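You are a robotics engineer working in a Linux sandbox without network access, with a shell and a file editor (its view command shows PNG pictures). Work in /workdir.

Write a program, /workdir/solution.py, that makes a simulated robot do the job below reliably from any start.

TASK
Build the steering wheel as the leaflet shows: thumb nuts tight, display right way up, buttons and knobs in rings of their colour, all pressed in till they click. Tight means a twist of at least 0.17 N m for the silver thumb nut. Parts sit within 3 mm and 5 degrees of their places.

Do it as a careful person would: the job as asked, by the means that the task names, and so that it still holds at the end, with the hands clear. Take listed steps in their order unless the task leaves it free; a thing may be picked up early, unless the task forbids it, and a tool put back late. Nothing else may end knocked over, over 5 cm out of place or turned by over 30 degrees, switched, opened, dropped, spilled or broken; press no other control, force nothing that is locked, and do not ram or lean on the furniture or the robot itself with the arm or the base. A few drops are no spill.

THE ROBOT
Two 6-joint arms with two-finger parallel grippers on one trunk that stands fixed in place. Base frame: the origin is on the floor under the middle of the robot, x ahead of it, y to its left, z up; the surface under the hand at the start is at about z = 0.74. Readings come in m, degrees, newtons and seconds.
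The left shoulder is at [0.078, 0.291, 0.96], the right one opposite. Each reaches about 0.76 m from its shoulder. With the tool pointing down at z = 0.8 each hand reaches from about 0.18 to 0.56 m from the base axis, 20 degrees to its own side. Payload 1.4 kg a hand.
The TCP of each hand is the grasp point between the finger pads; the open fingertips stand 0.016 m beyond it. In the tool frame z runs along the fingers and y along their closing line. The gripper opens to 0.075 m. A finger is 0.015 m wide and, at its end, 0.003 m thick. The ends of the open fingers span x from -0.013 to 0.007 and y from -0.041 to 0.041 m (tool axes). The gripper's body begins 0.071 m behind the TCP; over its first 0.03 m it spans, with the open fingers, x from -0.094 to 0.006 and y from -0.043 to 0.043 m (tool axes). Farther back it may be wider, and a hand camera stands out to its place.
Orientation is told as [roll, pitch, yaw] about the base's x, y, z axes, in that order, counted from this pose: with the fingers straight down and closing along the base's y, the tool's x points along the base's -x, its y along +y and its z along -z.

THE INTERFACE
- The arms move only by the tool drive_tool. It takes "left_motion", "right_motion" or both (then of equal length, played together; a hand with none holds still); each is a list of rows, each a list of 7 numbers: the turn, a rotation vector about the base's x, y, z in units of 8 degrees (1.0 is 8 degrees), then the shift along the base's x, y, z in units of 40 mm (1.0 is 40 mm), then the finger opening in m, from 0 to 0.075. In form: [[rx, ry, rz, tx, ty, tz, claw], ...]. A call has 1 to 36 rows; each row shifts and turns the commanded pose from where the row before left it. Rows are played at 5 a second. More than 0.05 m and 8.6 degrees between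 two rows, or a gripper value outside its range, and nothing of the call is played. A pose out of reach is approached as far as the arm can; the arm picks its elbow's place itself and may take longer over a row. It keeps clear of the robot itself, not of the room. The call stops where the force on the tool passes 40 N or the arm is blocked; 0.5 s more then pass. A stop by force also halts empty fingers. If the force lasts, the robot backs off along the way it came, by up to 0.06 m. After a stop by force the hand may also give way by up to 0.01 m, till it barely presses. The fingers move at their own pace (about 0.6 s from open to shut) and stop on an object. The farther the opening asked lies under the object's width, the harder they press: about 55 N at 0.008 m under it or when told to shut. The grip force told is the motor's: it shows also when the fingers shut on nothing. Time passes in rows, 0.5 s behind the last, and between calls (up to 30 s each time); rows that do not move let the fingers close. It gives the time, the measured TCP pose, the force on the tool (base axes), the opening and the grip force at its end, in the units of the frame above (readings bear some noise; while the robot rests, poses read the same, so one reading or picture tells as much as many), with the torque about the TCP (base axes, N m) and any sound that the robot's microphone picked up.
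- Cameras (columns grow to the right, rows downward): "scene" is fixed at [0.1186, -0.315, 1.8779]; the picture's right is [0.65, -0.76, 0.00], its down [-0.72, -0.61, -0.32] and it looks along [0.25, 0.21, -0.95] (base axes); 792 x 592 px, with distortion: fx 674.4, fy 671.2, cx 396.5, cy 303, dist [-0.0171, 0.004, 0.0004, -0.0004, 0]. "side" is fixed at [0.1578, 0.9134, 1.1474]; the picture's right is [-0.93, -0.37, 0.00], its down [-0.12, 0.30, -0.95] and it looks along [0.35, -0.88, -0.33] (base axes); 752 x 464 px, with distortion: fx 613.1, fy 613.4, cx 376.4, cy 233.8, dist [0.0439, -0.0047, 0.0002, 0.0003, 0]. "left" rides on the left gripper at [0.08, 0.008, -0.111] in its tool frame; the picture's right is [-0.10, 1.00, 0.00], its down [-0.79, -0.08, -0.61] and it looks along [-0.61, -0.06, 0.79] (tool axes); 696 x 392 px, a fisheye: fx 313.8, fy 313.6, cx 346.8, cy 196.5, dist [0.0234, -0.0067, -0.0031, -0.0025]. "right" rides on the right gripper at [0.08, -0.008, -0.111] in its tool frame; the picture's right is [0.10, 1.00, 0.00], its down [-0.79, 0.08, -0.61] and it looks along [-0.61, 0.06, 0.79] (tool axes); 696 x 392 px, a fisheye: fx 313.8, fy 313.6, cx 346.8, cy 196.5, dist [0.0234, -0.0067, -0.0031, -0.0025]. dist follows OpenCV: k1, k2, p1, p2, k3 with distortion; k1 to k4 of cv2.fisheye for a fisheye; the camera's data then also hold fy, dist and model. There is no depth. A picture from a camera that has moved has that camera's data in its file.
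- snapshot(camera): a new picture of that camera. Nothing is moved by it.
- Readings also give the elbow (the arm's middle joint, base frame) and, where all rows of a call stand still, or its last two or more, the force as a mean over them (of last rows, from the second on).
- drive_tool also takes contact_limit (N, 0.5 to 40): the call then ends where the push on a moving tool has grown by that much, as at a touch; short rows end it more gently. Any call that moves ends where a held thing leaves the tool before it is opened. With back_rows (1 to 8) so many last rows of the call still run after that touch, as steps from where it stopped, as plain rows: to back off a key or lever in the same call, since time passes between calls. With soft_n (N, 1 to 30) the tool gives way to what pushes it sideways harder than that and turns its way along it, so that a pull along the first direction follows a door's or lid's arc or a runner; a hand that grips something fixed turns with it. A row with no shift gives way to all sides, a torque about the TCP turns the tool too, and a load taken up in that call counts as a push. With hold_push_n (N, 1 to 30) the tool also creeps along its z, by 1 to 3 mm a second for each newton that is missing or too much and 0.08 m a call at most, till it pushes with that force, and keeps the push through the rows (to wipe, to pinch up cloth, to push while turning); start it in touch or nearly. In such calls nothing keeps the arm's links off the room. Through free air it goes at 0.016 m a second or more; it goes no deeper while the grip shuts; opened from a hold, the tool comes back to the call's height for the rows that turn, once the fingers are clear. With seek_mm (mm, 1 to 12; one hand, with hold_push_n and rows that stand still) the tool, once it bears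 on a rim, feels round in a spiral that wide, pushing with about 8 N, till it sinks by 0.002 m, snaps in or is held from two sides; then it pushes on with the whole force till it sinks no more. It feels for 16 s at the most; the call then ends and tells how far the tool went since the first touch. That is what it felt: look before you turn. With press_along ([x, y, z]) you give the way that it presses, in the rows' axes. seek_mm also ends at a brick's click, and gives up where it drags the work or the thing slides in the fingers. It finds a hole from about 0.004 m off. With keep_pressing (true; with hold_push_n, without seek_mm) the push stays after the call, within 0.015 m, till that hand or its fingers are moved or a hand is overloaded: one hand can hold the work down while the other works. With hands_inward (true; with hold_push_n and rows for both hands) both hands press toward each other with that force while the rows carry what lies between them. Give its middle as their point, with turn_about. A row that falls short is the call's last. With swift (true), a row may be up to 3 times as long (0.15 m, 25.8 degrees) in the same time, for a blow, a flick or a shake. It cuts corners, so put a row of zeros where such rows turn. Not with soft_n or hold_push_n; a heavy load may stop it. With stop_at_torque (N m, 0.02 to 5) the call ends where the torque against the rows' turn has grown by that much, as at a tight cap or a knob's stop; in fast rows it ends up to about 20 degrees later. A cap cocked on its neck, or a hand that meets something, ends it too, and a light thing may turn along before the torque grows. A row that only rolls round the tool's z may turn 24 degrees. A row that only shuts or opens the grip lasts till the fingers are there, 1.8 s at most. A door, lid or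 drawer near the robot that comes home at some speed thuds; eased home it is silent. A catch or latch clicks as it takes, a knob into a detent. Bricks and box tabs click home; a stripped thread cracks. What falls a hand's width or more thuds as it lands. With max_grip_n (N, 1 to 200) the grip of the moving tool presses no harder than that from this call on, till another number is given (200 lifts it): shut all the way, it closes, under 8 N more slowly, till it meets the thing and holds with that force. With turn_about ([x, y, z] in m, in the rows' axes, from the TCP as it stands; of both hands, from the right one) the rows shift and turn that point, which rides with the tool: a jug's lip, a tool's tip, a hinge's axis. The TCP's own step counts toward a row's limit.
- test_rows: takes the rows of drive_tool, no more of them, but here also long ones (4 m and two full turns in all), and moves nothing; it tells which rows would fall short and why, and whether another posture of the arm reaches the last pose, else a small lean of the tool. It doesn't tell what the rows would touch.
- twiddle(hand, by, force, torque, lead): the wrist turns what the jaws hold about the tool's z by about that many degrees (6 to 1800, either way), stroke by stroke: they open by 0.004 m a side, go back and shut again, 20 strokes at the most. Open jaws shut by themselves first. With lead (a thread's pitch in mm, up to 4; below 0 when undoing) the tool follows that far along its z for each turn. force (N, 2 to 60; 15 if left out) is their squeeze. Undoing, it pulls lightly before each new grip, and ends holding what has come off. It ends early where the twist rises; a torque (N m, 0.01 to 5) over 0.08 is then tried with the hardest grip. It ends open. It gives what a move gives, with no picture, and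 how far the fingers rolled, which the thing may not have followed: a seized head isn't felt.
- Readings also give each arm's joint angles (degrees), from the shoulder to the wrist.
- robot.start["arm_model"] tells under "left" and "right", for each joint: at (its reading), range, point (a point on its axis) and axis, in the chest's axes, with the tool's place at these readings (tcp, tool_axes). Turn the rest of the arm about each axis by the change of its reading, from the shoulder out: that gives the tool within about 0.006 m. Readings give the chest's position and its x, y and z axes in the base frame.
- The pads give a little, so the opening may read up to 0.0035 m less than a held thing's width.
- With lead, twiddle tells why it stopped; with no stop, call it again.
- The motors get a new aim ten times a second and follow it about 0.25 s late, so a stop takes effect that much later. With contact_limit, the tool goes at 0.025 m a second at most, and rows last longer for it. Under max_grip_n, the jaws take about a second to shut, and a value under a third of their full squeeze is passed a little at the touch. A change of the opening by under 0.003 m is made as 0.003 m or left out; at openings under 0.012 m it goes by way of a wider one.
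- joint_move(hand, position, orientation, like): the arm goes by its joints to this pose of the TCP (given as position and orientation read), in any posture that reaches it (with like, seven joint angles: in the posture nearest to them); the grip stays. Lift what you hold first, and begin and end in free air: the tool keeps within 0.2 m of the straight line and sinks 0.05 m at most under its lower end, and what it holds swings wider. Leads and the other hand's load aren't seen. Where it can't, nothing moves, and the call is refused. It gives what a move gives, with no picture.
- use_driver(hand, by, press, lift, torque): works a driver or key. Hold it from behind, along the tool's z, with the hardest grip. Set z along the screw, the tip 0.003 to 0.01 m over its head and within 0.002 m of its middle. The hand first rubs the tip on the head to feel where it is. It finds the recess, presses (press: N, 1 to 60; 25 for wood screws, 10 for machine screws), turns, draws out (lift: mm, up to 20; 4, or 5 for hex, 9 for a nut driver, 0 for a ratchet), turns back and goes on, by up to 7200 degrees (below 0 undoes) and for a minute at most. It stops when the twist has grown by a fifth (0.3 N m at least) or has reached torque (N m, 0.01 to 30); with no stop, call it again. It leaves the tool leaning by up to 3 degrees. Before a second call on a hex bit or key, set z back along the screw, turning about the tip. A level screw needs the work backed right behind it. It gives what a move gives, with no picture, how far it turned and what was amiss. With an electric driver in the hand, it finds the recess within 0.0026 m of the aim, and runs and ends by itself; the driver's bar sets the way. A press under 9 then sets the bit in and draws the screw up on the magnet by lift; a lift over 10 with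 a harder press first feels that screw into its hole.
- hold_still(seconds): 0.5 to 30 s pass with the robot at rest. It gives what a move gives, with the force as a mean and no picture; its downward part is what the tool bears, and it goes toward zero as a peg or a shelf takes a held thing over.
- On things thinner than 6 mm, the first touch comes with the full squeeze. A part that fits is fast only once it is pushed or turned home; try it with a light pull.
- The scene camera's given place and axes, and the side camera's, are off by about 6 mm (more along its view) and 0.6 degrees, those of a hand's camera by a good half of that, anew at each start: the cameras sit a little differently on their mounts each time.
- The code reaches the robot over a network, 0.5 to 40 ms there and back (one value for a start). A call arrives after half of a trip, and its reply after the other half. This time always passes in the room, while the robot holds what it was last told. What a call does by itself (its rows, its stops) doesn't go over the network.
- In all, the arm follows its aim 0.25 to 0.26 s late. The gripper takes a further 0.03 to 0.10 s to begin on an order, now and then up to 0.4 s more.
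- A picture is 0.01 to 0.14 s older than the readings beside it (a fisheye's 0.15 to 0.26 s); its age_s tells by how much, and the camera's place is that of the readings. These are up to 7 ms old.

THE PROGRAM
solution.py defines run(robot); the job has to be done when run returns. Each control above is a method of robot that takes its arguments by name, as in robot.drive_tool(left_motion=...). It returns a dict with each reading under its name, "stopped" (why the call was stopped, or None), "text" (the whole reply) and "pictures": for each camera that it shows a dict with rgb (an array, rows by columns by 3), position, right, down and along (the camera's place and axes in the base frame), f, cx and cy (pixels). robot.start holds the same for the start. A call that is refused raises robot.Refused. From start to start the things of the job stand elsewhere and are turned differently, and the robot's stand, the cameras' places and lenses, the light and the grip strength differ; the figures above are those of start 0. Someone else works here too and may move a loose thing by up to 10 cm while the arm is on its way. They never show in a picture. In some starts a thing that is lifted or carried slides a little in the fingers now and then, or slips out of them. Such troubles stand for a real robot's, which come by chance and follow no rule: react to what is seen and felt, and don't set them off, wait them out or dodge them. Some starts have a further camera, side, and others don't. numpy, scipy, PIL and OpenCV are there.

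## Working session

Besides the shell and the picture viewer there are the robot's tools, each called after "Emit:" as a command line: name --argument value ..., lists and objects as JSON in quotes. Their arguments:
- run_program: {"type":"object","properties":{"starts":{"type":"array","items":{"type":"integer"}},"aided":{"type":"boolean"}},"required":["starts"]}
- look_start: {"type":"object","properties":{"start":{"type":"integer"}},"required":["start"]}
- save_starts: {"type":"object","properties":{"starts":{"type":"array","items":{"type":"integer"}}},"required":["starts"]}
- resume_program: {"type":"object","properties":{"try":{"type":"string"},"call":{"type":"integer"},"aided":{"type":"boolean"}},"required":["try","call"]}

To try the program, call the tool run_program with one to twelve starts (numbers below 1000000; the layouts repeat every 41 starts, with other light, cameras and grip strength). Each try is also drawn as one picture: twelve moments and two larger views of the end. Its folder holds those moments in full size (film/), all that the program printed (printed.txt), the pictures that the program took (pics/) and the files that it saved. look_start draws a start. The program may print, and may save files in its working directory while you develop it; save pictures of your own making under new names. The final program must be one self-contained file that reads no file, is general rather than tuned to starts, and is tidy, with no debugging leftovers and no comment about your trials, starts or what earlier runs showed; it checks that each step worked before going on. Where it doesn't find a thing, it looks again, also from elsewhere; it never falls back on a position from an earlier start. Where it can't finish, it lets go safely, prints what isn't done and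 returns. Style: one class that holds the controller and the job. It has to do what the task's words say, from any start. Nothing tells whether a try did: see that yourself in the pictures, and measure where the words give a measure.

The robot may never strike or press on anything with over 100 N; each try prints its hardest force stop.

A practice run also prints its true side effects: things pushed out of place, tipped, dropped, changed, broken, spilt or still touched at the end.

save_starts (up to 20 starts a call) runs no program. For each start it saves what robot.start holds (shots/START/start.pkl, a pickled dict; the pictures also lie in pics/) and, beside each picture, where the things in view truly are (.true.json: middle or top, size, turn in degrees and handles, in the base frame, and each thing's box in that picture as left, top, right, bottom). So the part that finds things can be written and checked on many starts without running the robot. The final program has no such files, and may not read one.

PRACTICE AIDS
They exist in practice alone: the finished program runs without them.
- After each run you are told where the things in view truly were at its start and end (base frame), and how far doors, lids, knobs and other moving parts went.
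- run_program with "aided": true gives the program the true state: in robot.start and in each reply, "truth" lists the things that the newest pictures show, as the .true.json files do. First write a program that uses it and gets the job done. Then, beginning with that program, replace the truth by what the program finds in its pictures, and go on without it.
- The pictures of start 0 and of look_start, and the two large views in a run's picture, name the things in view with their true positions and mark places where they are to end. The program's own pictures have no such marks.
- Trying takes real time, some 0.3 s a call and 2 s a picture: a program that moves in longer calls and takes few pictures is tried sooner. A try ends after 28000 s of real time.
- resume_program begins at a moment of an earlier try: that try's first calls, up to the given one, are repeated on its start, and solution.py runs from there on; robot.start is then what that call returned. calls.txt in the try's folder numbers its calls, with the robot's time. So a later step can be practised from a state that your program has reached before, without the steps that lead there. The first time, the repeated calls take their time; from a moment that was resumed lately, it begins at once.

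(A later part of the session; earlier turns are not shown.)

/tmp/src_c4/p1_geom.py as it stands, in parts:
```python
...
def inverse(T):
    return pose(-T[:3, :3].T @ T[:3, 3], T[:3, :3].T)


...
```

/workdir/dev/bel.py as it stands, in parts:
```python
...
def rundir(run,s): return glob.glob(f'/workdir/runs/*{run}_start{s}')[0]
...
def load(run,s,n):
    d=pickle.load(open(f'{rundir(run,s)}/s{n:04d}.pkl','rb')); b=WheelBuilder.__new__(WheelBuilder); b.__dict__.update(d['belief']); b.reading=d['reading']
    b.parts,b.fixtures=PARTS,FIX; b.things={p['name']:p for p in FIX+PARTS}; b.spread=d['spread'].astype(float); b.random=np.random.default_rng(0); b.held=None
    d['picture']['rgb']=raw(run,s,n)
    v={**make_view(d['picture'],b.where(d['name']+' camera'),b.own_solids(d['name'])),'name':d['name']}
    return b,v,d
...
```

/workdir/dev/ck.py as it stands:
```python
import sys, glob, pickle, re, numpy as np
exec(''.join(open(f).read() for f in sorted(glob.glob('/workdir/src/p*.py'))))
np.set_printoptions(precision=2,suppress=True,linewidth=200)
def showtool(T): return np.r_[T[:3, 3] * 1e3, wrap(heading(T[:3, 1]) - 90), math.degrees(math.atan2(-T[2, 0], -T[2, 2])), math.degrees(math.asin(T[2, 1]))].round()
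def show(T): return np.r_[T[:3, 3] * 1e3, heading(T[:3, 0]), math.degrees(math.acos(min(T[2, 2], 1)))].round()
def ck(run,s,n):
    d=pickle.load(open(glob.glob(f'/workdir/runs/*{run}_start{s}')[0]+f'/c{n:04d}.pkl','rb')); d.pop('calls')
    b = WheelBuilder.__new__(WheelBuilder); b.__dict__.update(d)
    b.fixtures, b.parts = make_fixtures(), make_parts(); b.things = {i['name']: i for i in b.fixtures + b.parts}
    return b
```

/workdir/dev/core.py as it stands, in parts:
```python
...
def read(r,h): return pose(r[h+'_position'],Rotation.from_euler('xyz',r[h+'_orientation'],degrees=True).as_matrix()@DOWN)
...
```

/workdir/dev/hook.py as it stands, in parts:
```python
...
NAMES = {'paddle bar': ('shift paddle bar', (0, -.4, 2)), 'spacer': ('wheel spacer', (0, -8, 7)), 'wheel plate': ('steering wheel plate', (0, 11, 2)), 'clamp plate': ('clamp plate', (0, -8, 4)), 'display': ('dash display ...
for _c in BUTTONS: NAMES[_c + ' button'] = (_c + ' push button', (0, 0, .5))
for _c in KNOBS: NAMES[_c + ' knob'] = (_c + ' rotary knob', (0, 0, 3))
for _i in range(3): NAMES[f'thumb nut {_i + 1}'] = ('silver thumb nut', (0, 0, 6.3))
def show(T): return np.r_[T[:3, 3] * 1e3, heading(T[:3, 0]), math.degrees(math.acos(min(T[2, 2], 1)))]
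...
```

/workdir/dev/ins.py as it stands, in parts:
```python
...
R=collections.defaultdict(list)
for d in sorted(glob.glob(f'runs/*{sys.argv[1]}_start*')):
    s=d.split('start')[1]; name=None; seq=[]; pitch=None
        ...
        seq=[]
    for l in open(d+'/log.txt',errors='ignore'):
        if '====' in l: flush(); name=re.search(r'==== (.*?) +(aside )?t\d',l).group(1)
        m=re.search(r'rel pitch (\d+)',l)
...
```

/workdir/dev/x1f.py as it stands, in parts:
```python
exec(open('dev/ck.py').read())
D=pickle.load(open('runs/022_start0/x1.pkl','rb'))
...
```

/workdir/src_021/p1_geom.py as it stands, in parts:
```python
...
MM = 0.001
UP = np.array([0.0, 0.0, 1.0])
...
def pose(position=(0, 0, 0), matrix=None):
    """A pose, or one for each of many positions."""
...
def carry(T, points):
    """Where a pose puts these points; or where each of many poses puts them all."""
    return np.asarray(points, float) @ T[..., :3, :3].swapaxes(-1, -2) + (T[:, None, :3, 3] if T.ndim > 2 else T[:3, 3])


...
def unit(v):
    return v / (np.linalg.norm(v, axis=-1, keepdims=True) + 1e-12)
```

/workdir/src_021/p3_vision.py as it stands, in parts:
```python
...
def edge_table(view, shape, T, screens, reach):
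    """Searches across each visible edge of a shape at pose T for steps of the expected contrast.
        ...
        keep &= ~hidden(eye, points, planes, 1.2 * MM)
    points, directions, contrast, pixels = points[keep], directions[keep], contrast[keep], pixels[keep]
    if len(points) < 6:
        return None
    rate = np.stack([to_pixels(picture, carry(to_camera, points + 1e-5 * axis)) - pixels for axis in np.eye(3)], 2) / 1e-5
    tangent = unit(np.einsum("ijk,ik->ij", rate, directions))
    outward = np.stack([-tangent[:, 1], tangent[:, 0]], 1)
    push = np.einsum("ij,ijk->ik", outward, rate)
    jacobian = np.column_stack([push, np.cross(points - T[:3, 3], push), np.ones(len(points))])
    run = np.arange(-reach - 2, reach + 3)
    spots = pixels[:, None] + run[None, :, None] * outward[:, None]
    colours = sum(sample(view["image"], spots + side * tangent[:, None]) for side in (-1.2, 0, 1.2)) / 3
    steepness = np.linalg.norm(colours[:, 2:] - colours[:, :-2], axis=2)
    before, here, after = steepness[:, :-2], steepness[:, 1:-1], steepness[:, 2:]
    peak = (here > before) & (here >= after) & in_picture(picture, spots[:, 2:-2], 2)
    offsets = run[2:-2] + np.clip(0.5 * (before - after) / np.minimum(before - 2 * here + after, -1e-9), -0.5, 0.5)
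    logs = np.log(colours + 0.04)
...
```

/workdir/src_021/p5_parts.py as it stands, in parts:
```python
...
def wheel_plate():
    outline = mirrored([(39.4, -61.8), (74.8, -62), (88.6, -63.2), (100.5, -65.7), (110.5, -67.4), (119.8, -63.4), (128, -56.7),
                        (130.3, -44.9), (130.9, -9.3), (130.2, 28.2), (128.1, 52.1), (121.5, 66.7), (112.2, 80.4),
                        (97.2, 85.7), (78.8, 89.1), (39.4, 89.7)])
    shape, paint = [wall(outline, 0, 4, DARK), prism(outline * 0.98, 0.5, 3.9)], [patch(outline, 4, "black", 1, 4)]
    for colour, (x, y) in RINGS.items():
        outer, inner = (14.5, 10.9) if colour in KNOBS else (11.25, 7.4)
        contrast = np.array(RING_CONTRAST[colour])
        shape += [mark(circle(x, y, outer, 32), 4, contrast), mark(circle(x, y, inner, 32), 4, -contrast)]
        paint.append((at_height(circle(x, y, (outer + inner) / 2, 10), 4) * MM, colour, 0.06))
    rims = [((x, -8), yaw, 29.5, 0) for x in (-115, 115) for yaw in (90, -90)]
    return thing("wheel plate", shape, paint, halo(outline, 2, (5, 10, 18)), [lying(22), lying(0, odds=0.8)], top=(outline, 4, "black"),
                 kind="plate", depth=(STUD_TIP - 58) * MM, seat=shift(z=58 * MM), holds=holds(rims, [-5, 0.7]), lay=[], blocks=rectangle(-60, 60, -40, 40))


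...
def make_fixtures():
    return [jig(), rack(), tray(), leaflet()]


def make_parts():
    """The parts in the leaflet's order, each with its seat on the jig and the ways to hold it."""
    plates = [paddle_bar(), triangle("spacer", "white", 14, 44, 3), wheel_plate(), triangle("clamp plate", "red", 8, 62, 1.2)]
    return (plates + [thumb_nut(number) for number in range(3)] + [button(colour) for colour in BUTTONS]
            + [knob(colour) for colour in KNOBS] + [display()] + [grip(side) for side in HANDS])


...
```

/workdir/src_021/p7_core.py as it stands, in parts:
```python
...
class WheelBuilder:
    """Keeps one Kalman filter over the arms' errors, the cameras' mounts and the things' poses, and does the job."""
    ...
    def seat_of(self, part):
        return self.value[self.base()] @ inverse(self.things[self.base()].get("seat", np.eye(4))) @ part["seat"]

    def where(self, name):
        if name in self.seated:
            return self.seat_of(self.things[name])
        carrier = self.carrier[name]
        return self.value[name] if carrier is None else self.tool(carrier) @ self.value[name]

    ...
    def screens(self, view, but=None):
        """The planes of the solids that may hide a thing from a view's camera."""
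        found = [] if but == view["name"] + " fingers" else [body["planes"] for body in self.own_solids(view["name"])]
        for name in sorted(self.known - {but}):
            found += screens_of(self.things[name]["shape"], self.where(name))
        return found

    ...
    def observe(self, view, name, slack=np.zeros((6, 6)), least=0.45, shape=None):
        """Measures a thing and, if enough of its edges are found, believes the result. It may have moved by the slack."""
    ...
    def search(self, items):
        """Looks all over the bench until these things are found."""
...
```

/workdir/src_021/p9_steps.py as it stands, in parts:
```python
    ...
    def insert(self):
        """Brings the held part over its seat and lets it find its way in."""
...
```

```bash
cd /workdir && cat dev/bel.py | head -20; cat > dev/ins2.py <<'EOF'
import sys,glob,re,collections
exec(open('dev/ck.py').read())
def tn(n): return 'silver thumb nut' if 'nut' in n else n.replace(' button',' push button').replace(' knob',' rotary knob')
out=collections.defaultdict(list)
for d in sorted(glob.glob(f'runs/*{sys.argv[1]}_start*')):
    s=d.split('start')[1]; L=open(d+'/log.txt',errors='ignore').read().split('\n'); name=None
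    files=sorted(glob.glob(d+'/s*.pkl')); fin={}
    for f in files[-150:]:
        for t in pickle.load(open(f,'rb'))['truth'] or []:
            if .795<t['centre'][2]<.82 and t['tilt']<5: fin.setdefault(t['name'],{})[tuple(np.round(t['centre'][:2],2))]=np.array(t['centre'])
    last=None; seek=False
    for l in L:
        if '====' in l: name=re.search(r'==== (.*?) +(aside )?t\d',l).group(1)
        if 'seek_mm' in l: seek=True
        m=re.match(r'\[(\d+)\] +height_over_seat -> (\S+)',l)
        if m:
            if not seek and name.split()[-1] not in('bar','spacer','plate','grip','display'):
                n=int(m.group(1)); prev=max(int(f[-8:-4]) for f in files if int(f[-8:-4])<n); row=[]
                for k in (prev,n):
                    D=pickle.load(open(f'{d}/s{k:04d}.pkl','rb')); B=D['belief']; h=D['name']
                    b=WheelBuilder.__new__(WheelBuilder); b.__dict__.update(B); b.things={i['name']:i for i in make_fixtures()+make_parts()} if 'TH' not in globals() else TH; TH=b.things
                    tool=b.tool(h); P=b.where(name)[:3,3]; seat=b.seat_of(TH[name])[:3,3]
                    T=[t for t in D['truth'] if t['name']==tn(name)]
                    if not T or tn(name) not in fin: break
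                    t=min(T,key=lambda t:np.linalg.norm(t['centre']-P)-(t['centre'][2]-.81)*3*(t['centre'][2]<.84)); c=np.array(t['centre']); f=min(fin[tn(name)].values(),key=lambda v:np.linalg.norm(v-c))
                    y=unit(tool[:3,1]*(1,1,0)); x=np.cross(y,UP); R=np.array([x,y,UP]); row+=[R@(c-f)*1e3,R@(P-seat)*1e3]
                if len(row)==4: out[name.split()[-1] if 'nut' not in name else 'nut'].append((s,n,showtool(tool)[4],row,t['tilt']))
            seek=False
for k,v in out.items():
    print(k)
    for s,n,p,row,tilt in v:
        if abs(row[2][:2]).max()<15: print(' ',s,n,'p%.0f'%p,'before true',row[0].round(),'after true',row[2].round(),'bel',row[3].round(),'tilt',tilt)
EOF
python dev/ins2.py 021 | sed 's/  */ /g; s/\[ /[/g; s/\. / /g; s/\.\]/]/g' | head -75
```

```text
from core import *
import os,functools
PARTS=make_parts(); FIX=make_fixtures()
@functools.lru_cache(None)
def picmap(d):
    a=sorted(int(os.path.basename(f)[1:5]) for f in glob.glob(d+'/s[0-9]*.pkl'))
    b=sorted((int(os.path.basename(f).split('_')[0]),f) for f in glob.glob(d+'/pics/*.png') if not os.path.basename(f).startswith('000_'))
    return dict(zip(a,[f for _,f in b[len(b)-len(a):]]))
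def rundir(run,s): return glob.glob(f'/workdir/runs/*{run}_start{s}')[0]
def raw(run,s,n): return cv2.imread(picmap(rundir(run,s))[n])[:,:,::-1].copy()
def load(run,s,n):
    d=pickle.load(open(f'{rundir(run,s)}/s{n:04d}.pkl','rb')); b=WheelBuilder.__new__(WheelBuilder); b.__dict__.update(d['belief']); b.reading=d['reading']
    b.parts,b.fixtures=PARTS,FIX; b.things={p['name']:p for p in FIX+PARTS}; b.spread=d['spread'].astype(float); b.random=np.random.default_rng(0); b.held=None
    d['picture']['rgb']=raw(run,s,n)
    v={**make_view(d['picture'],b.where(d['name']+' camera'),b.own_solids(d['name'])),'name':d['name']}
    return b,v,d
def rect(v,T,x0,x1,y0,y1,k=3):
    X,Y=np.meshgrid(np.arange(x0,x1,1/k),np.arange(y1,y0,-1/k))
    P=carry(T,np.stack([X,Y,0*X],-1)*MM); px=to_pixels(v['picture'],carry(inverse(v['camera']),P))
    return cv2.remap(v['picture']['rgb'],px[...,0].astype(np.float32),px[...,1].astype(np.float32),cv2.INTER_CUBIC)
nut
 41 168 p11 before true [3 -1 19] after true [0 0 6] bel [-1 1 9] tilt 0
 41 236 p15 before true [-0 -1 15] after true [0 0 6] bel [-2 1 9] tilt 0
 41 314 p12 before true [0 0 17] after true [2 -0 13] bel [-1 1 15] tilt 0
 41 326 p13 before true [-1 0 20] after true [0 0 6] bel [-3 1 10] tilt 0
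 43 389 p34 before true [1 -1 18] after true [1 -1 10] bel [-2 1 11] tilt 1
 43 483 p32 before true [0 -1 14] after true [7 0 15] bel [4 0 16] tilt 0
 43 495 p30 before true [-3 -2 17] after true [0 0 6] bel [-3 1 8] tilt 0
 43 650 p28 before true [4 -0 21] after true [6 -1 15] bel [2 -2 17] tilt 0
 43 662 p56 before true [-1 -2 21] after true [1 -0 8] bel [2 1 10] tilt 16
 44 162 p15 before true [0 0 19] after true [0 0 6] bel [-1 0 7] tilt 0
 44 310 p12 before true [-1 0 22] after true [0 0 6] bel [-0 0 7] tilt 0
 44 378 p15 before true [0 0 21] after true [1 -0 11] bel [-0 0 12] tilt 1
 44 448 p8 before true [3 1 22] after true [2 0 13] bel [0 0 16] tilt 0
 44 460 p7 before true [1 1 21] after true [0 0 6] bel [-2 -0 10] tilt 0
 50 188 p11 before true [-1 0 20] after true [-0 -1 10] bel [-1 0 12] tilt 2
 50 264 p23 before true [2 -1 19] after true [1 -1 10] bel [-2 0 13] tilt 2
 50 342 p15 before true [2 -1 19] after true [0 0 8] bel [-2 -0 12] tilt 1
 67 181 p31 before true [1 1 18] after true [3 1 13] bel [1 -1 15] tilt 3
 67 269 p27 before true [0 -1 18] after true [9 0 16] bel [5 1 16] tilt 0
 67 281 p27 before true [-6 -2 13] after true [2 0 13] bel [-0 0 14] tilt 2
 67 470 p18 before true [3 4 23] after true [-8 3 12] bel [-9 3 13] tilt 5
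 67 482 p17 before true [-5 -1 14] after true [-5 -2 14] bel [-9 0 17] tilt 3
 67 546 p24 before true [4 -0 16] after true [7 -0 16] bel [3 1 17] tilt 1
 67 558 p23 before true [1 1 18] after true [1 -0 12] bel [-3 1 15] tilt 2
 67 570 p23 before true [1 -0 17] after true [5 -1 15] bel [1 1 17] tilt 0
 67 603 p25 before true [2 -2 18] after true [5 -2 13] bel [1 -0 15] tilt 4
 67 615 p28 before true [-8 -1 13] after true [7 -0 15] bel [4 1 16] tilt 1
 67 627 p29 before true [2 1 18] after true [3 1 13] bel [-1 1 13] tilt 1
 67 660 p24 before true [2 0 20] after true [4 1 14] bel [2 0 17] tilt 1
 67 672 p23 before true [-1 -2 20] after true [0 0 6] bel [-3 0 9] tilt 0
 68 182 p16 before true [0 1 19] after true [2 0 13] bel [0 1 14] tilt 0
 68 194 p16 before true [-1 0 19] after true [0 0 6] bel [-2 1 9] tilt 0
 68 270 p11 before true [1 0 22] after true [0 0 6] bel [-0 -1 7] tilt 0
 81 300 p20 before true [7 7 25] after true [12 10 21] bel [-42 1 8] tilt 44
 81 334 p24 before true [2 1 17] after true [7 -0 14] bel [3 0 16] tilt 1
 81 346 p24 before true [2 -0 15] after true [5 1 13] bel [1 1 14] tilt 0
 81 358 p25 before true [-1 -0 13] after true [9 0 15] bel [5 -1 15] tilt 1
 81 633 p25 before true [2 -1 19] after true [5 2 15] bel [3 1 17] tilt 6
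 81 645 p26 before true [-7 -1 14] after true [-8 -0 13] bel [-9 -0 14] tilt 7
 81 657 p29 before true [0 0 18] after true [1 -0 9] bel [-1 1 11] tilt 3
button
 41 417 p59 before true [3 2 21] after true [2 -2 11] bel [-2 -2 13] tilt 13
 41 455 p11 before true [-2 2 14] after true [4 0 12] bel [2 -1 11] tilt 1
 41 467 p11 before true [-4 -0 21] after true [1 0 9] bel [0 -1 11] tilt 1
 41 497 p62 before true [-4 1 23] after true [0 0 1] bel [4 -1 2] tilt 2
 41 559 p-47 before true [0 0 20] after true [0 0 4] bel [-1 -1 5] tilt 3
 41 596 p61 before true [-4 0 23] after true [-1 1 11] bel [4 -0 12] tilt 1
 41 695 p68 before true [-3 2 7] after true [0 0 0] bel [3 1 14] tilt 3
 43 750 p61 before true [-4 1 21] after true [-2 -0 11] bel [2 1 13] tilt 6
 43 792 p36 before true [-2 0 19] after true [2 -1 11] bel [2 -0 9] tilt 0
 43 830 p59 before true [-5 -1 22] after true [0 0 8] bel [5 0 10] tilt 1
 43 890 p62 before true [-6 1 22] after true [-2 -1 11] bel [4 -1 13] tilt 4
 43 1063 p71 before true [-3 1 10] after true [0 0 0] bel [3 -1 14] tilt 3
 44 528 p60 before true [-3 2 22] after true [5 2 12] bel [4 1 13] tilt 8
 44 540 p70 before true [5 -1 19] after true [5 1 12] bel [1 0 14] tilt 15
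 44 609 p59 before true [-4 1 23] after true [-3 1 11] bel [3 0 12] tilt 2
 44 660 p62 before true [-6 -0 23] after true [-1 -0 11] bel [5 1 13] tilt 7
 44 837 p62 before true [-4 -1 20] after true [0 0 10] bel [3 0 12] tilt 3
 44 906 p62 before true [-5 -0 22] after true [-2 1 11] bel [4 -0 12] tilt 1
 50 499 p65 before true [-2 1 23] after true [0 0 0] bel [2 -0 0] tilt 1
 50 538 p55 before true [-5 0 22] after true [0 0 2] bel [4 -0 1] tilt 2
 50 575 p35 before true [-2 -1 23] after true [-1 -0 10] bel [2 -0 10] tilt 1
 50 616 p-57 before true [-1 -1 18] after true [0 0 10] bel [-3 -1 11] tilt 2
 67 895 p74 before true [-3 0 8] after true [0 0 0] bel [4 -1 17] tilt 4
 67 1113 p72 before true [-4 1 18] after true [-1 1 3] bel [3 -0 2] tilt 3
 68 574 p69 before true [-3 2 20] after true [0 1 1] bel [3 -1 2] tilt 1
 68 633 p67 before true [-6 0 21] after true [-3 1 11] bel [5 1 12] tilt 2
 68 672 p62 before true [-4 0 21] after true [-1 -1 4] bel [5 1 4] tilt 1
 68 720 p22 before true [-0 1 23] after true [1 -1 1] bel [1 -0 1] tilt 2
 81 944 p72 before true [-6 -3 25] after true [-3 -3 12] bel [4 -0 11] tilt 4
 81 992 p44 before true [-2 2 22] after true [0 0 8] bel [4 -1 9] tilt 1
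 81 1043 p76 before true [-7 4 20] after true [-5 1 12] bel [3 -1 14] tilt 4
 81 1086 p59 before true [-4 1 20] after true [1 0 2] bel [1 -0 4] tilt 10
 81 1137 p61 before true [-5 -2 23] after true [-3 -0 11] bel [4 1 13] tilt 1
```

```bash
cd /workdir && cat > dev/ins3.py <<'EOF'
import sys,re,collections
sys.path.insert(0,'dev')
from bel import *
np.set_printoptions(precision=1,suppress=True,linewidth=200)
def tn(n): return 'silver thumb nut' if 'nut' in n else n.replace(' button',' push button').replace(' knob',' rotary knob')
RUN=sys.argv[1]; rows=[]
for s in sys.argv[2:]:
    d=rundir(RUN,s); L=open(d+'/log.txt',errors='ignore').read().split('\n'); name=None; files=sorted(glob.glob(d+'/s*.pkl')); fin={}
    for f in files[-150:]:
        for t in pickle.load(open(f,'rb'))['truth'] or []:
            if .795<t['centre'][2]<.82 and t['tilt']<5: fin.setdefault(t['name'],{})[tuple(np.round(t['centre'][:2],2))]=np.array(t['centre'])
    ns=[int(f[-8:-4]) for f in files]; looks=[]; lifted=None
    for l in L:
        if '====' in l: name=re.search(r'==== (.*?) +(aside )?t\d',l).group(1); looks=[]
        m=re.match(r'\[(\d+)\] +plan_load',l)
        if m: lifted=int(m.group(1))
        m=re.match(r'\[(\d+)\] +look_at_work',l)
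        if m and name.split()[-1] not in('bar','spacer','plate','grip','display'):
            looks.append(int(m.group(1)))
            if len(looks)==3 and tn(name) in fin:
                b0=load(RUN,s,lifted)[0]; res=[]
                for n in looks:
                    b,v,D=load(RUN,s,n); h=D['name']; part=b.things[name]; ok=b.observe(v,'wheel plate'); C=b.where(h+' camera')
                    c0=np.array([0,0,{'nut':6.3,'button':.5,'knob':3}[part['kind']]])*MM; P=carry(b.where(name),c0); seat=carry(b.seat_of(part),c0)
                    T=[t for t in D['truth'] if t['name']==tn(name) and t['centre'][2]>.805]
                    if not T or not ok: continue
                    t=min(T,key=lambda t:np.linalg.norm(t['centre']-P)-(t['centre'][2]-.81)*3*(t['centre'][2]<.84)); c=np.array(t['centre']); f=min(fin[tn(name)].values(),key=lambda v:np.linalg.norm(v-c)).copy()
                    f[2]={'nut':.8163,'button':.8025,'knob':.805}[part['kind']]; Pt=seat+c-f
                    los=unit(P-C[:3,3]); y=b.tool(h)[:3,1]; R=np.array([los,y,np.cross(los,y)])
                    P0=carry(b.tool(h)@b0.value[name],c0)
                    tab=edge_table({**v,'camera':C},part['shape'],b.where(name),b.screens(v,name),3); sw=np.nan
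                    if tab is not None:
                        w=tab['weights']*np.exp(-.5*(tab['offsets']/1.5)**2); a=(w*tab['offsets']).sum(1)/(w.sum(1)+1e-9); k=w.sum(1)>.3; J=tab['jacobian'][k]; M=np.column_stack([J[:,:3]@R[1],J[:,:3]@R[2],J[:,6]])
                        if k.sum()>10: sw=np.linalg.lstsq(M,a[k],rcond=None)[0][2]
                    res.append(np.r_[R@(P-Pt)*1e3,los@(P0-Pt)*1e3,sw,np.degrees(np.arcsin(-los[2])),carry(b.value[name],c0)[[0,2]]*1e3])
                if res and abs(np.array(res)[:,:3]).max()<15: print(s,n,name[:9].ljust(9),len(res),'err los',np.array(res)[:,0],'y %.1f perp %.1f | at pick %.1f swell %.2f elev %.0f | in hand x %.1f z %.1f'%tuple(np.nanmean(res,0)[1:]))
EOF
python dev/ins3.py 021 41 43 44 50 68 2>&1 | sed 's/  */ /g' | sort -k3,3 -s | awk '{print}' | cut -c1-130
```

```text
41 452 blue butt 3 err los [-0.1 0.4 -0.1] y -0.3 perp -0.6 | at pick 0.5 swell 0.09 elev 47 | in hand x 2.0 z 19.0
43 789 blue butt 3 err los [0. 1. 0.7] y -0.0 perp -0.6 | at pick -1.5 swell 0.00 elev 27 | in hand x 7.1 z 21.0
44 606 blue butt 3 err los [3.3 4.9 5.2] y 0.5 perp -0.9 | at pick 3.7 swell -0.16 elev 4 | in hand x 7.0 z 20.0
68 571 blue butt 1 err los [3.8] y -0.2 perp -1.1 | at pick 1.2 swell 0.26 elev -5 | in hand x 5.9 z 17.8
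41 780 gold knob 3 err los [ 0.6 -0.1 0.5] y -0.0 perp 0.1 | at pick 0.8 swell 0.72 elev 44 | in hand x 1.6 z 16.7
43 1250 gold knob 3 err los [-1. -2. -1.9] y -0.3 perp 0.3 | at pick -1.5 swell 0.37 elev 35 | in hand x 3.8 z 17.8
44 1001 gold knob 3 err los [1.3 1. 1.1] y 0.4 perp 0.6 | at pick 1.7 swell 0.74 elev 52 | in hand x 1.2 z 16.8
68 874 gold knob 3 err los [0.9 0.7 1. ] y -0.1 perp 0.2 | at pick 1.3 swell 0.67 elev 47 | in hand x 2.6 z 18.6
41 692 green but 2 err los [2.1 3.2] y -0.1 perp -0.5 | at pick 1.8 swell 0.21 elev -7 | in hand x 5.3 z 19.3
43 1060 green but 1 err los [2.6] y -0.4 perp -0.0 | at pick 3.3 swell 0.51 elev -5 | in hand x 6.6 z 20.7
44 903 green but 3 err los [3.3 4.2 5.3] y -0.0 perp -1.0 | at pick 4.3 swell 0.06 elev 0 | in hand x 5.4 z 18.4
50 613 green but 3 err los [-0.4 -0.3 -0.4] y 0.1 perp -0.2 | at pick -0.4 swell -0.12 elev 68 | in hand x -2.3 z 14.0
68 717 green but 3 err los [0.2 0.4 0.9] y 0.6 perp 1.4 | at pick -0.5 swell -0.13 elev 36 | in hand x 4.9 z 21.0
41 556 orange bu 3 err los [-1.3 -1.5 -1.2] y -1.1 perp -0.4 | at pick -1.5 swell -0.13 elev 77 | in hand x -0.6 z 14.5
43 887 orange bu 3 err los [3.5 5. 6. ] y 0.5 perp -0.3 | at pick 2.0 swell 0.08 elev 1 | in hand x 7.0 z 18.9
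44 704 orange bu 3 err los [4.2 4.4 4.2] y 0.5 perp -0.2 | at pick 4.7 swell -0.04 elev 1 | in hand x 8.1 z 18.3
50 535 orange bu 3 err los [2.5 4.1 5. ] y -0.4 perp -0.4 | at pick 2.0 swell -0.28 elev 6 | in hand x 5.1 z 19.7
68 669 orange bu 3 err los [5.2 4.7 4.9] y 0.5 perp -0.2 | at pick 4.4 swell 0.01 elev 1 | in hand x 8.1 z 18.0
41 753 purple kn 3 err los [-1.8 -1. -1.5] y -0.4 perp 1.0 | at pick -1.1 swell 0.49 elev 45 | in hand x 0.6 z 16.5
43 1198 purple kn 3 err los [3.7 3.7 3.9] y 0.4 perp 1.7 | at pick 3.8 swell 0.56 elev 23 | in hand x 6.0 z 16.7
44 944 purple kn 3 err los [-0.3 -1.5 -1. ] y 0.6 perp 0.3 | at pick -0.1 swell 0.49 elev 53 | in hand x 1.8 z 17.1
44 1028 purple kn 3 err los [ 1.3 -0.4 -1.6] y 0.5 perp 0.0 | at pick 0.8 swell 0.73 elev 53 | in hand x 1.9 z 17.2
44 1085 purple kn 3 err los [ 0.8 -0.2 -1.3] y 0.6 perp 0.5 | at pick 0.9 swell 0.52 elev 52 | in hand x 3.2 z 15.8
68 847 purple kn 3 err los [-0.7 -0.1 -0.1] y -0.2 perp 0.2 | at pick -0.1 swell 0.39 elev 32 | in hand x 5.2 z 18.4
41 593 red butto 3 err los [3.3 4. 4.2] y -0.7 perp -0.4 | at pick 4.3 swell -0.18 elev 1 | in hand x 7.2 z 16.3
43 934 red butto 3 err los [2.6 4.6 4.8] y -0.5 perp -0.9 | at pick 3.5 swell -0.19 elev 3 | in hand x 5.9 z 19.3
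50 572 red butto 3 err los [0.5 1.9 2.9] y -0.0 perp -0.5 | at pick -0.1 swell -0.32 elev 25 | in hand x 7.2 z 20.6
41 165 thumb nut 3 err los [-1.8 -2.2 -2.7] y 0.8 perp 0.4 | at pick -1.8 swell -0.00 elev 45 | in hand x 1.3 z 14.5
41 233 thumb nut 3 err los [-1.8 -2.5 -2.9] y 0.6 perp 0.7 | at pick -1.8 swell -0.08 elev 41 | in hand x 1.9 z 14.1
41 311 thumb nut 3 err los [-0.8 -2.7 -3.1] y 0.8 perp 0.6 | at pick -1.1 swell 0.04 elev 45 | in hand x 2.9 z 13.1
43 386 thumb nut 3 err los [-1.5 -2.9 -3.4] y 0.2 perp 1.0 | at pick -2.2 swell -0.08 elev 24 | in hand x 4.3 z 15.1
43 480 thumb nut 3 err los [-2.4 -3.1 -3.7] y 1.1 perp 0.4 | at pick -3.0 swell -0.14 elev 27 | in hand x 4.4 z 15.2
43 647 thumb nut 3 err los [-2.4 -3.4 -4. ] y 1.0 perp -0.1 | at pick -2.2 swell 0.01 elev 31 | in hand x 4.2 z 14.8
44 159 thumb nut 3 err los [-0.9 -0.7 -1.2] y -0.6 perp 0.6 | at pick -0.4 swell 0.12 elev 43 | in hand x 1.8 z 14.3
44 307 thumb nut 3 err los [ 1.1 -0.2 -0.8] y -0.5 perp 0.9 | at pick 0.5 swell 0.21 elev 47 | in hand x 2.3 z 13.0
44 375 thumb nut 3 err los [ 1.9 -0.5 -0.7] y 0.5 perp 0.5 | at pick 0.8 swell 0.16 elev 43 | in hand x 2.0 z 14.2
44 445 thumb nut 3 err los [-3.8 -3.9 -3.3] y -0.4 perp -0.3 | at pick -3.5 swell 0.06 elev 51 | in hand x 2.1 z 14.2
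50 185 thumb nut 3 err los [-0.7 -1.4 -1.7] y 0.5 perp -0.5 | at pick -1.2 swell -0.08 elev 45 | in hand x 0.6 z 14.2
50 261 thumb nut 3 err los [-1. -2.8 -2.9] y -0.2 perp 0.6 | at pick -2.0 swell -0.05 elev 35 | in hand x 4.3 z 14.3
50 339 thumb nut 3 err los [-1.2 -2.6 -2.9] y 0.4 perp 0.8 | at pick -1.2 swell -0.01 elev 42 | in hand x 2.9 z 12.8
68 179 thumb nut 3 err los [-1.5 -2.8 -2.3] y 0.7 perp 0.1 | at pick -1.3 swell 0.19 elev 44 | in hand x 2.7 z 14.2
68 267 thumb nut 3 err los [ 0.1 -0.5 -0.9] y 0.9 perp 0.4 | at pick 0.0 swell 0.11 elev 48 | in hand x 1.5 z 13.7
41 414 white but 3 err los [ 5.8 -2.2 -1.9] y -0.5 perp 1.2 | at pick 3.8 swell 0.27 elev -4 | in hand x 10.1 z 12.2
43 747 white but 3 err los [2.4 3.5 3.9] y -0.1 perp 0.1 | at pick 2.3 swell -0.01 elev 1 | in hand x 6.2 z 22.0
44 525 white but 2 err los [3.5 4.6] y 0.3 perp -1.7 | at pick 2.8 swell 0.59 elev -5 | in hand x 6.6 z 17.8
44 834 white but 3 err los [3. 3.4 3.4] y 0.5 perp -0.3 | at pick 4.0 swell 0.20 elev 1 | in hand x 6.9 z 17.0
41 494 yellow bu 3 err los [4.2 4.9 5.5] y -1.0 perp -0.1 | at pick 5.9 swell -0.05 elev 1 | in hand x 7.4 z 19.5
43 827 yellow bu 3 err los [2.9 4.3 4.7] y -0.7 perp -0.5 | at pick 2.5 swell -0.33 elev 1 | in hand x 5.0 z 18.2
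44 657 yellow bu 3 err los [5.5 5.6 6.4] y -0.3 perp -0.0 | at pick 5.8 swell -0.09 elev -0 | in hand x 6.6 z 18.3
50 496 yellow bu 1 err los [1.5] y -0.8 perp -2.3 | at pick 0.4 swell -0.51 elev -3 | in hand x 8.9 z 16.9
68 630 yellow bu 2 err los [4. 4.5] y 0.1 perp -0.2 | at pick 2.0 swell -0.03 elev 3 | in hand x 6.3 z 18.8
```

```bash
cd /workdir && python - <<'EOF'
s=open('dev/ins3.py').read()
s=s.replace("                    res.append(","""                    Tt=pose(-los*(los@(P-Pt)))@b.where(name); tab=edge_table({**v,'camera':C},part['shape'],Tt,b.screens(v,name),3)
                    if tab is not None and abs(R@(P-Pt)).max()<.008:
                        w=tab['weights']*np.exp(-.5*(tab['offsets']/1.5)**2); a=(w*tab['offsets']).sum(1)/(w.sum(1)+1e-9); k=w.sum(1)>.3; J=tab['jacobian'][k]
                        loc=carry(inverse(Tt),tab['points'][k])*1e3; nrm=unit(J[:,:3])@Tt[:3,:3]; far=(tab['points'][k]-Tt[:3,3])@unit(los*(1,1,0))
                        rows.append(dict(kind=part['kind'],name=name,s=s,elev=np.degrees(np.arcsin(-los[2])),loc=loc,nrm=nrm,mm=a[k]/np.linalg.norm(J[:,:3],axis=1)*1e3,lat=np.column_stack([unit(J[:,:3])@R[1],unit(J[:,:3])@R[2]]),far=far*1e3))
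                    res.append(""")
s=s.replace("if res and abs","if 0 and abs")+"pickle.dump(rows,open('dev/ins4.pkl','wb'))\n"
open('dev/ins4.py','w').write(s)
EOF
python dev/ins4.py 021 41 43 44 50 68 67 && cat > dev/ins5.py <<'EOF'
import pickle,numpy as np,collections
np.set_printoptions(precision=2,suppress=True)
rows=pickle.load(open('dev/ins4.pkl','rb'))
for kind,lo,hi in (('button',-20,12),('button',20,90),('nut',0,90),('knob',0,90)):
    B=collections.defaultdict(list); S=collections.defaultdict(list)
    for r in rows:
        if r['kind']!=kind or not lo<r['elev']<hi or len(r['mm'])<10: continue
        c=np.linalg.lstsq(np.column_stack([r['lat'],np.ones(len(r['mm']))]),r['mm'],rcond=None)[0]; S[r['s'] if kind=='nut' else r['name'][:3]].append(c[2])
        for l,n,m in zip(r['loc'],r['nrm'],r['mm']-r['lat'][:,0]*c[0]):
            B[(int(np.floor(l[2]/3))*3,'up' if n[2]>.45 else 'down' if n[2]<-.45 else 'side')].append(m)
    print(kind,lo,hi,{k:round(float(np.mean(v)),2) for k,v in S.items()})
    print('  ',' | '.join(f'z{k[0]} {k[1]} {np.mean(v):.2f} ({len(v)})' for k,v in sorted(B.items()) if len(v)>40))
EOF
python dev/ins5.py
```

```text
button -20 12 {'whi': 0.03, 'yel': -0.26, 'red': -0.26, 'gre': -0.06, 'ora': -0.19, 'blu': -0.11}
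   z-15 down -0.23 (969) | z-12 down -0.20 (206) | z-12 side -0.14 (299) | z-9 side -0.06 (427) | z-6 side -0.03 (433) | z-3 down -0.15 (312) | z-3 side -0.06 (411) | z-3 up 0.14 (168) | z0 down -0.16 (946) | z0 side -0.22 (213) | z0 up 0.14 (581) | z3 side -0.07 (71) | z9 up -0.26 (69) | z12 up -0.57 (638)
button 20 90 {'blu': -0.0, 'ora': 0.03, 'red': -0.25, 'gre': -0.06}
   z-15 down -0.31 (85) | z-12 down -0.17 (60) | z-12 side -0.15 (132) | z-9 side -0.15 (53) | z-6 side -0.05 (43) | z-3 down -0.08 (81) | z0 down -0.14 (241) | z0 side -0.07 (172) | z9 side 0.01 (183) | z9 up 0.00 (45)
nut 0 90 {'41': 0.08, '43': 0.04, '44': 0.11, '50': 0.04, '68': 0.12, '67': -0.0}
   z12 down 0.00 (2254) | z12 side 0.04 (539) | z12 up 0.12 (1995)
knob 0 90 {'pur': 0.24, 'gol': 0.29}
   z-3 down 0.29 (148) | z0 down 0.27 (560) | z0 side 0.24 (241) | z9 up 0.26 (353) | z12 up 0.27 (456)
```

```bash
cd /workdir && cat > dev/ins6.py <<'EOF'
import pickle,numpy as np,collections
rows=pickle.load(open('dev/ins4.pkl','rb')); S=collections.defaultdict(list)
for r in rows:
    if r['kind']!='nut': continue
    hole=np.hypot(*r['loc'][:,:2].T)<5
    if hole.sum()<6 or (~hole).sum()<10: continue
    o=[]
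    for k in (~hole,hole):
        lat=r['lat'][k]; c=np.linalg.lstsq(np.column_stack([lat,lat**2]),r['mm'][k],rcond=None)[0]; o+=[c[2],c[3],c[1],k.sum()]
    S[r['s']].append(o)
for s,v in S.items(): print(s,len(v),'outer wide %.2f tall %.2f shift %.2f n%.0f | hole wide %.2f tall %.2f shift %.2f n%.0f'%tuple(np.median(v,0)))
EOF
python dev/ins6.py; dev/M 021 41 165 233 crop=300,150,400,230 cols=2 w=500 raw=1 >/dev/null 2>&1; cat dev/M | head -20
```

```text
41 9 outer wide 0.32 tall 0.10 shift 0.08 n61 | hole wide -0.06 tall -0.04 shift 0.07 n26
43 9 outer wide 0.49 tall 0.07 shift 0.13 n47 | hole wide -0.12 tall -0.07 shift 0.09 n25
44 12 outer wide 0.36 tall 0.09 shift 0.04 n56 | hole wide 0.05 tall 0.04 shift 0.04 n26
50 9 outer wide 0.23 tall 0.06 shift 0.06 n42 | hole wide -0.06 tall -0.07 shift 0.04 n26
68 6 outer wide 0.30 tall 0.11 shift 0.06 n64 | hole wide 0.04 tall 0.07 shift -0.01 n26
67 17 outer wide 0.37 tall 0.03 shift 0.12 n46 | hole wide -0.10 tall -0.07 shift 0.09 n28
#!/usr/bin/env python
"""M run start n n n ... [crop=x0,y0,x1,y1] [cols=3] [w=464]: montage of overlay pictures into v/a.png"""
import sys,glob,cv2,numpy as np
a=[x for x in sys.argv[1:] if '=' not in x]; o=dict(x.split('=') for x in sys.argv[1:] if '=' in x)
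ims=[];run,start=a[0],a[1]
for n in a[2:]:
    if ':' in n: start,n=n.split(':')
    d=glob.glob(f'/workdir/runs/*{run}_start{start}')[0]
    if 'raw' in o:
        import os; A=sorted(int(os.path.basename(f)[1:5]) for f in glob.glob(d+'/s[0-9]*.pkl')); B=sorted((int(os.path.basename(f).split('_')[0]),f) for f in glob.glob(d+'/pics/*.png') if not os.path.basename(f).startswith('000_')); im=cv2.imread(B[len(B)-len(A)+A.index(int(n))][1]); im=cv2.resize((255*(im/255.)**.75).astype(np.uint8),None,fx=2,fy=2,interpolation=cv2.INTER_CUBIC)
    else: im=cv2.imread(f'{d}/o{int(n):04d}.jpg')
    if 'crop' in o: x0,y0,x1,y1=[2*int(v) for v in o['crop'].split(',')]; im=im[y0:y1,x0:x1]
    w=int(o.get('w',464)); im=cv2.resize(im,(w,im.shape[0]*w//im.shape[1]),interpolation=cv2.INTER_AREA)
    cv2.putText(im,f'{start}:{n}',(4,14),0,.5,(0,255,255)); ims.append(im)
c=min(int(o.get('cols',3)),len(ims)); h=max(i.shape[0] for i in ims); ims=[np.pad(i,((0,h-i.shape[0]),(0,0),(0,0))) for i in ims]
ims+=[0*ims[0]]*(-len(ims)%c)
cv2.imwrite('/workdir/v/a.png',np.vstack([np.hstack(ims[i:i+c]) for i in range(0,len(ims),c)]))
```

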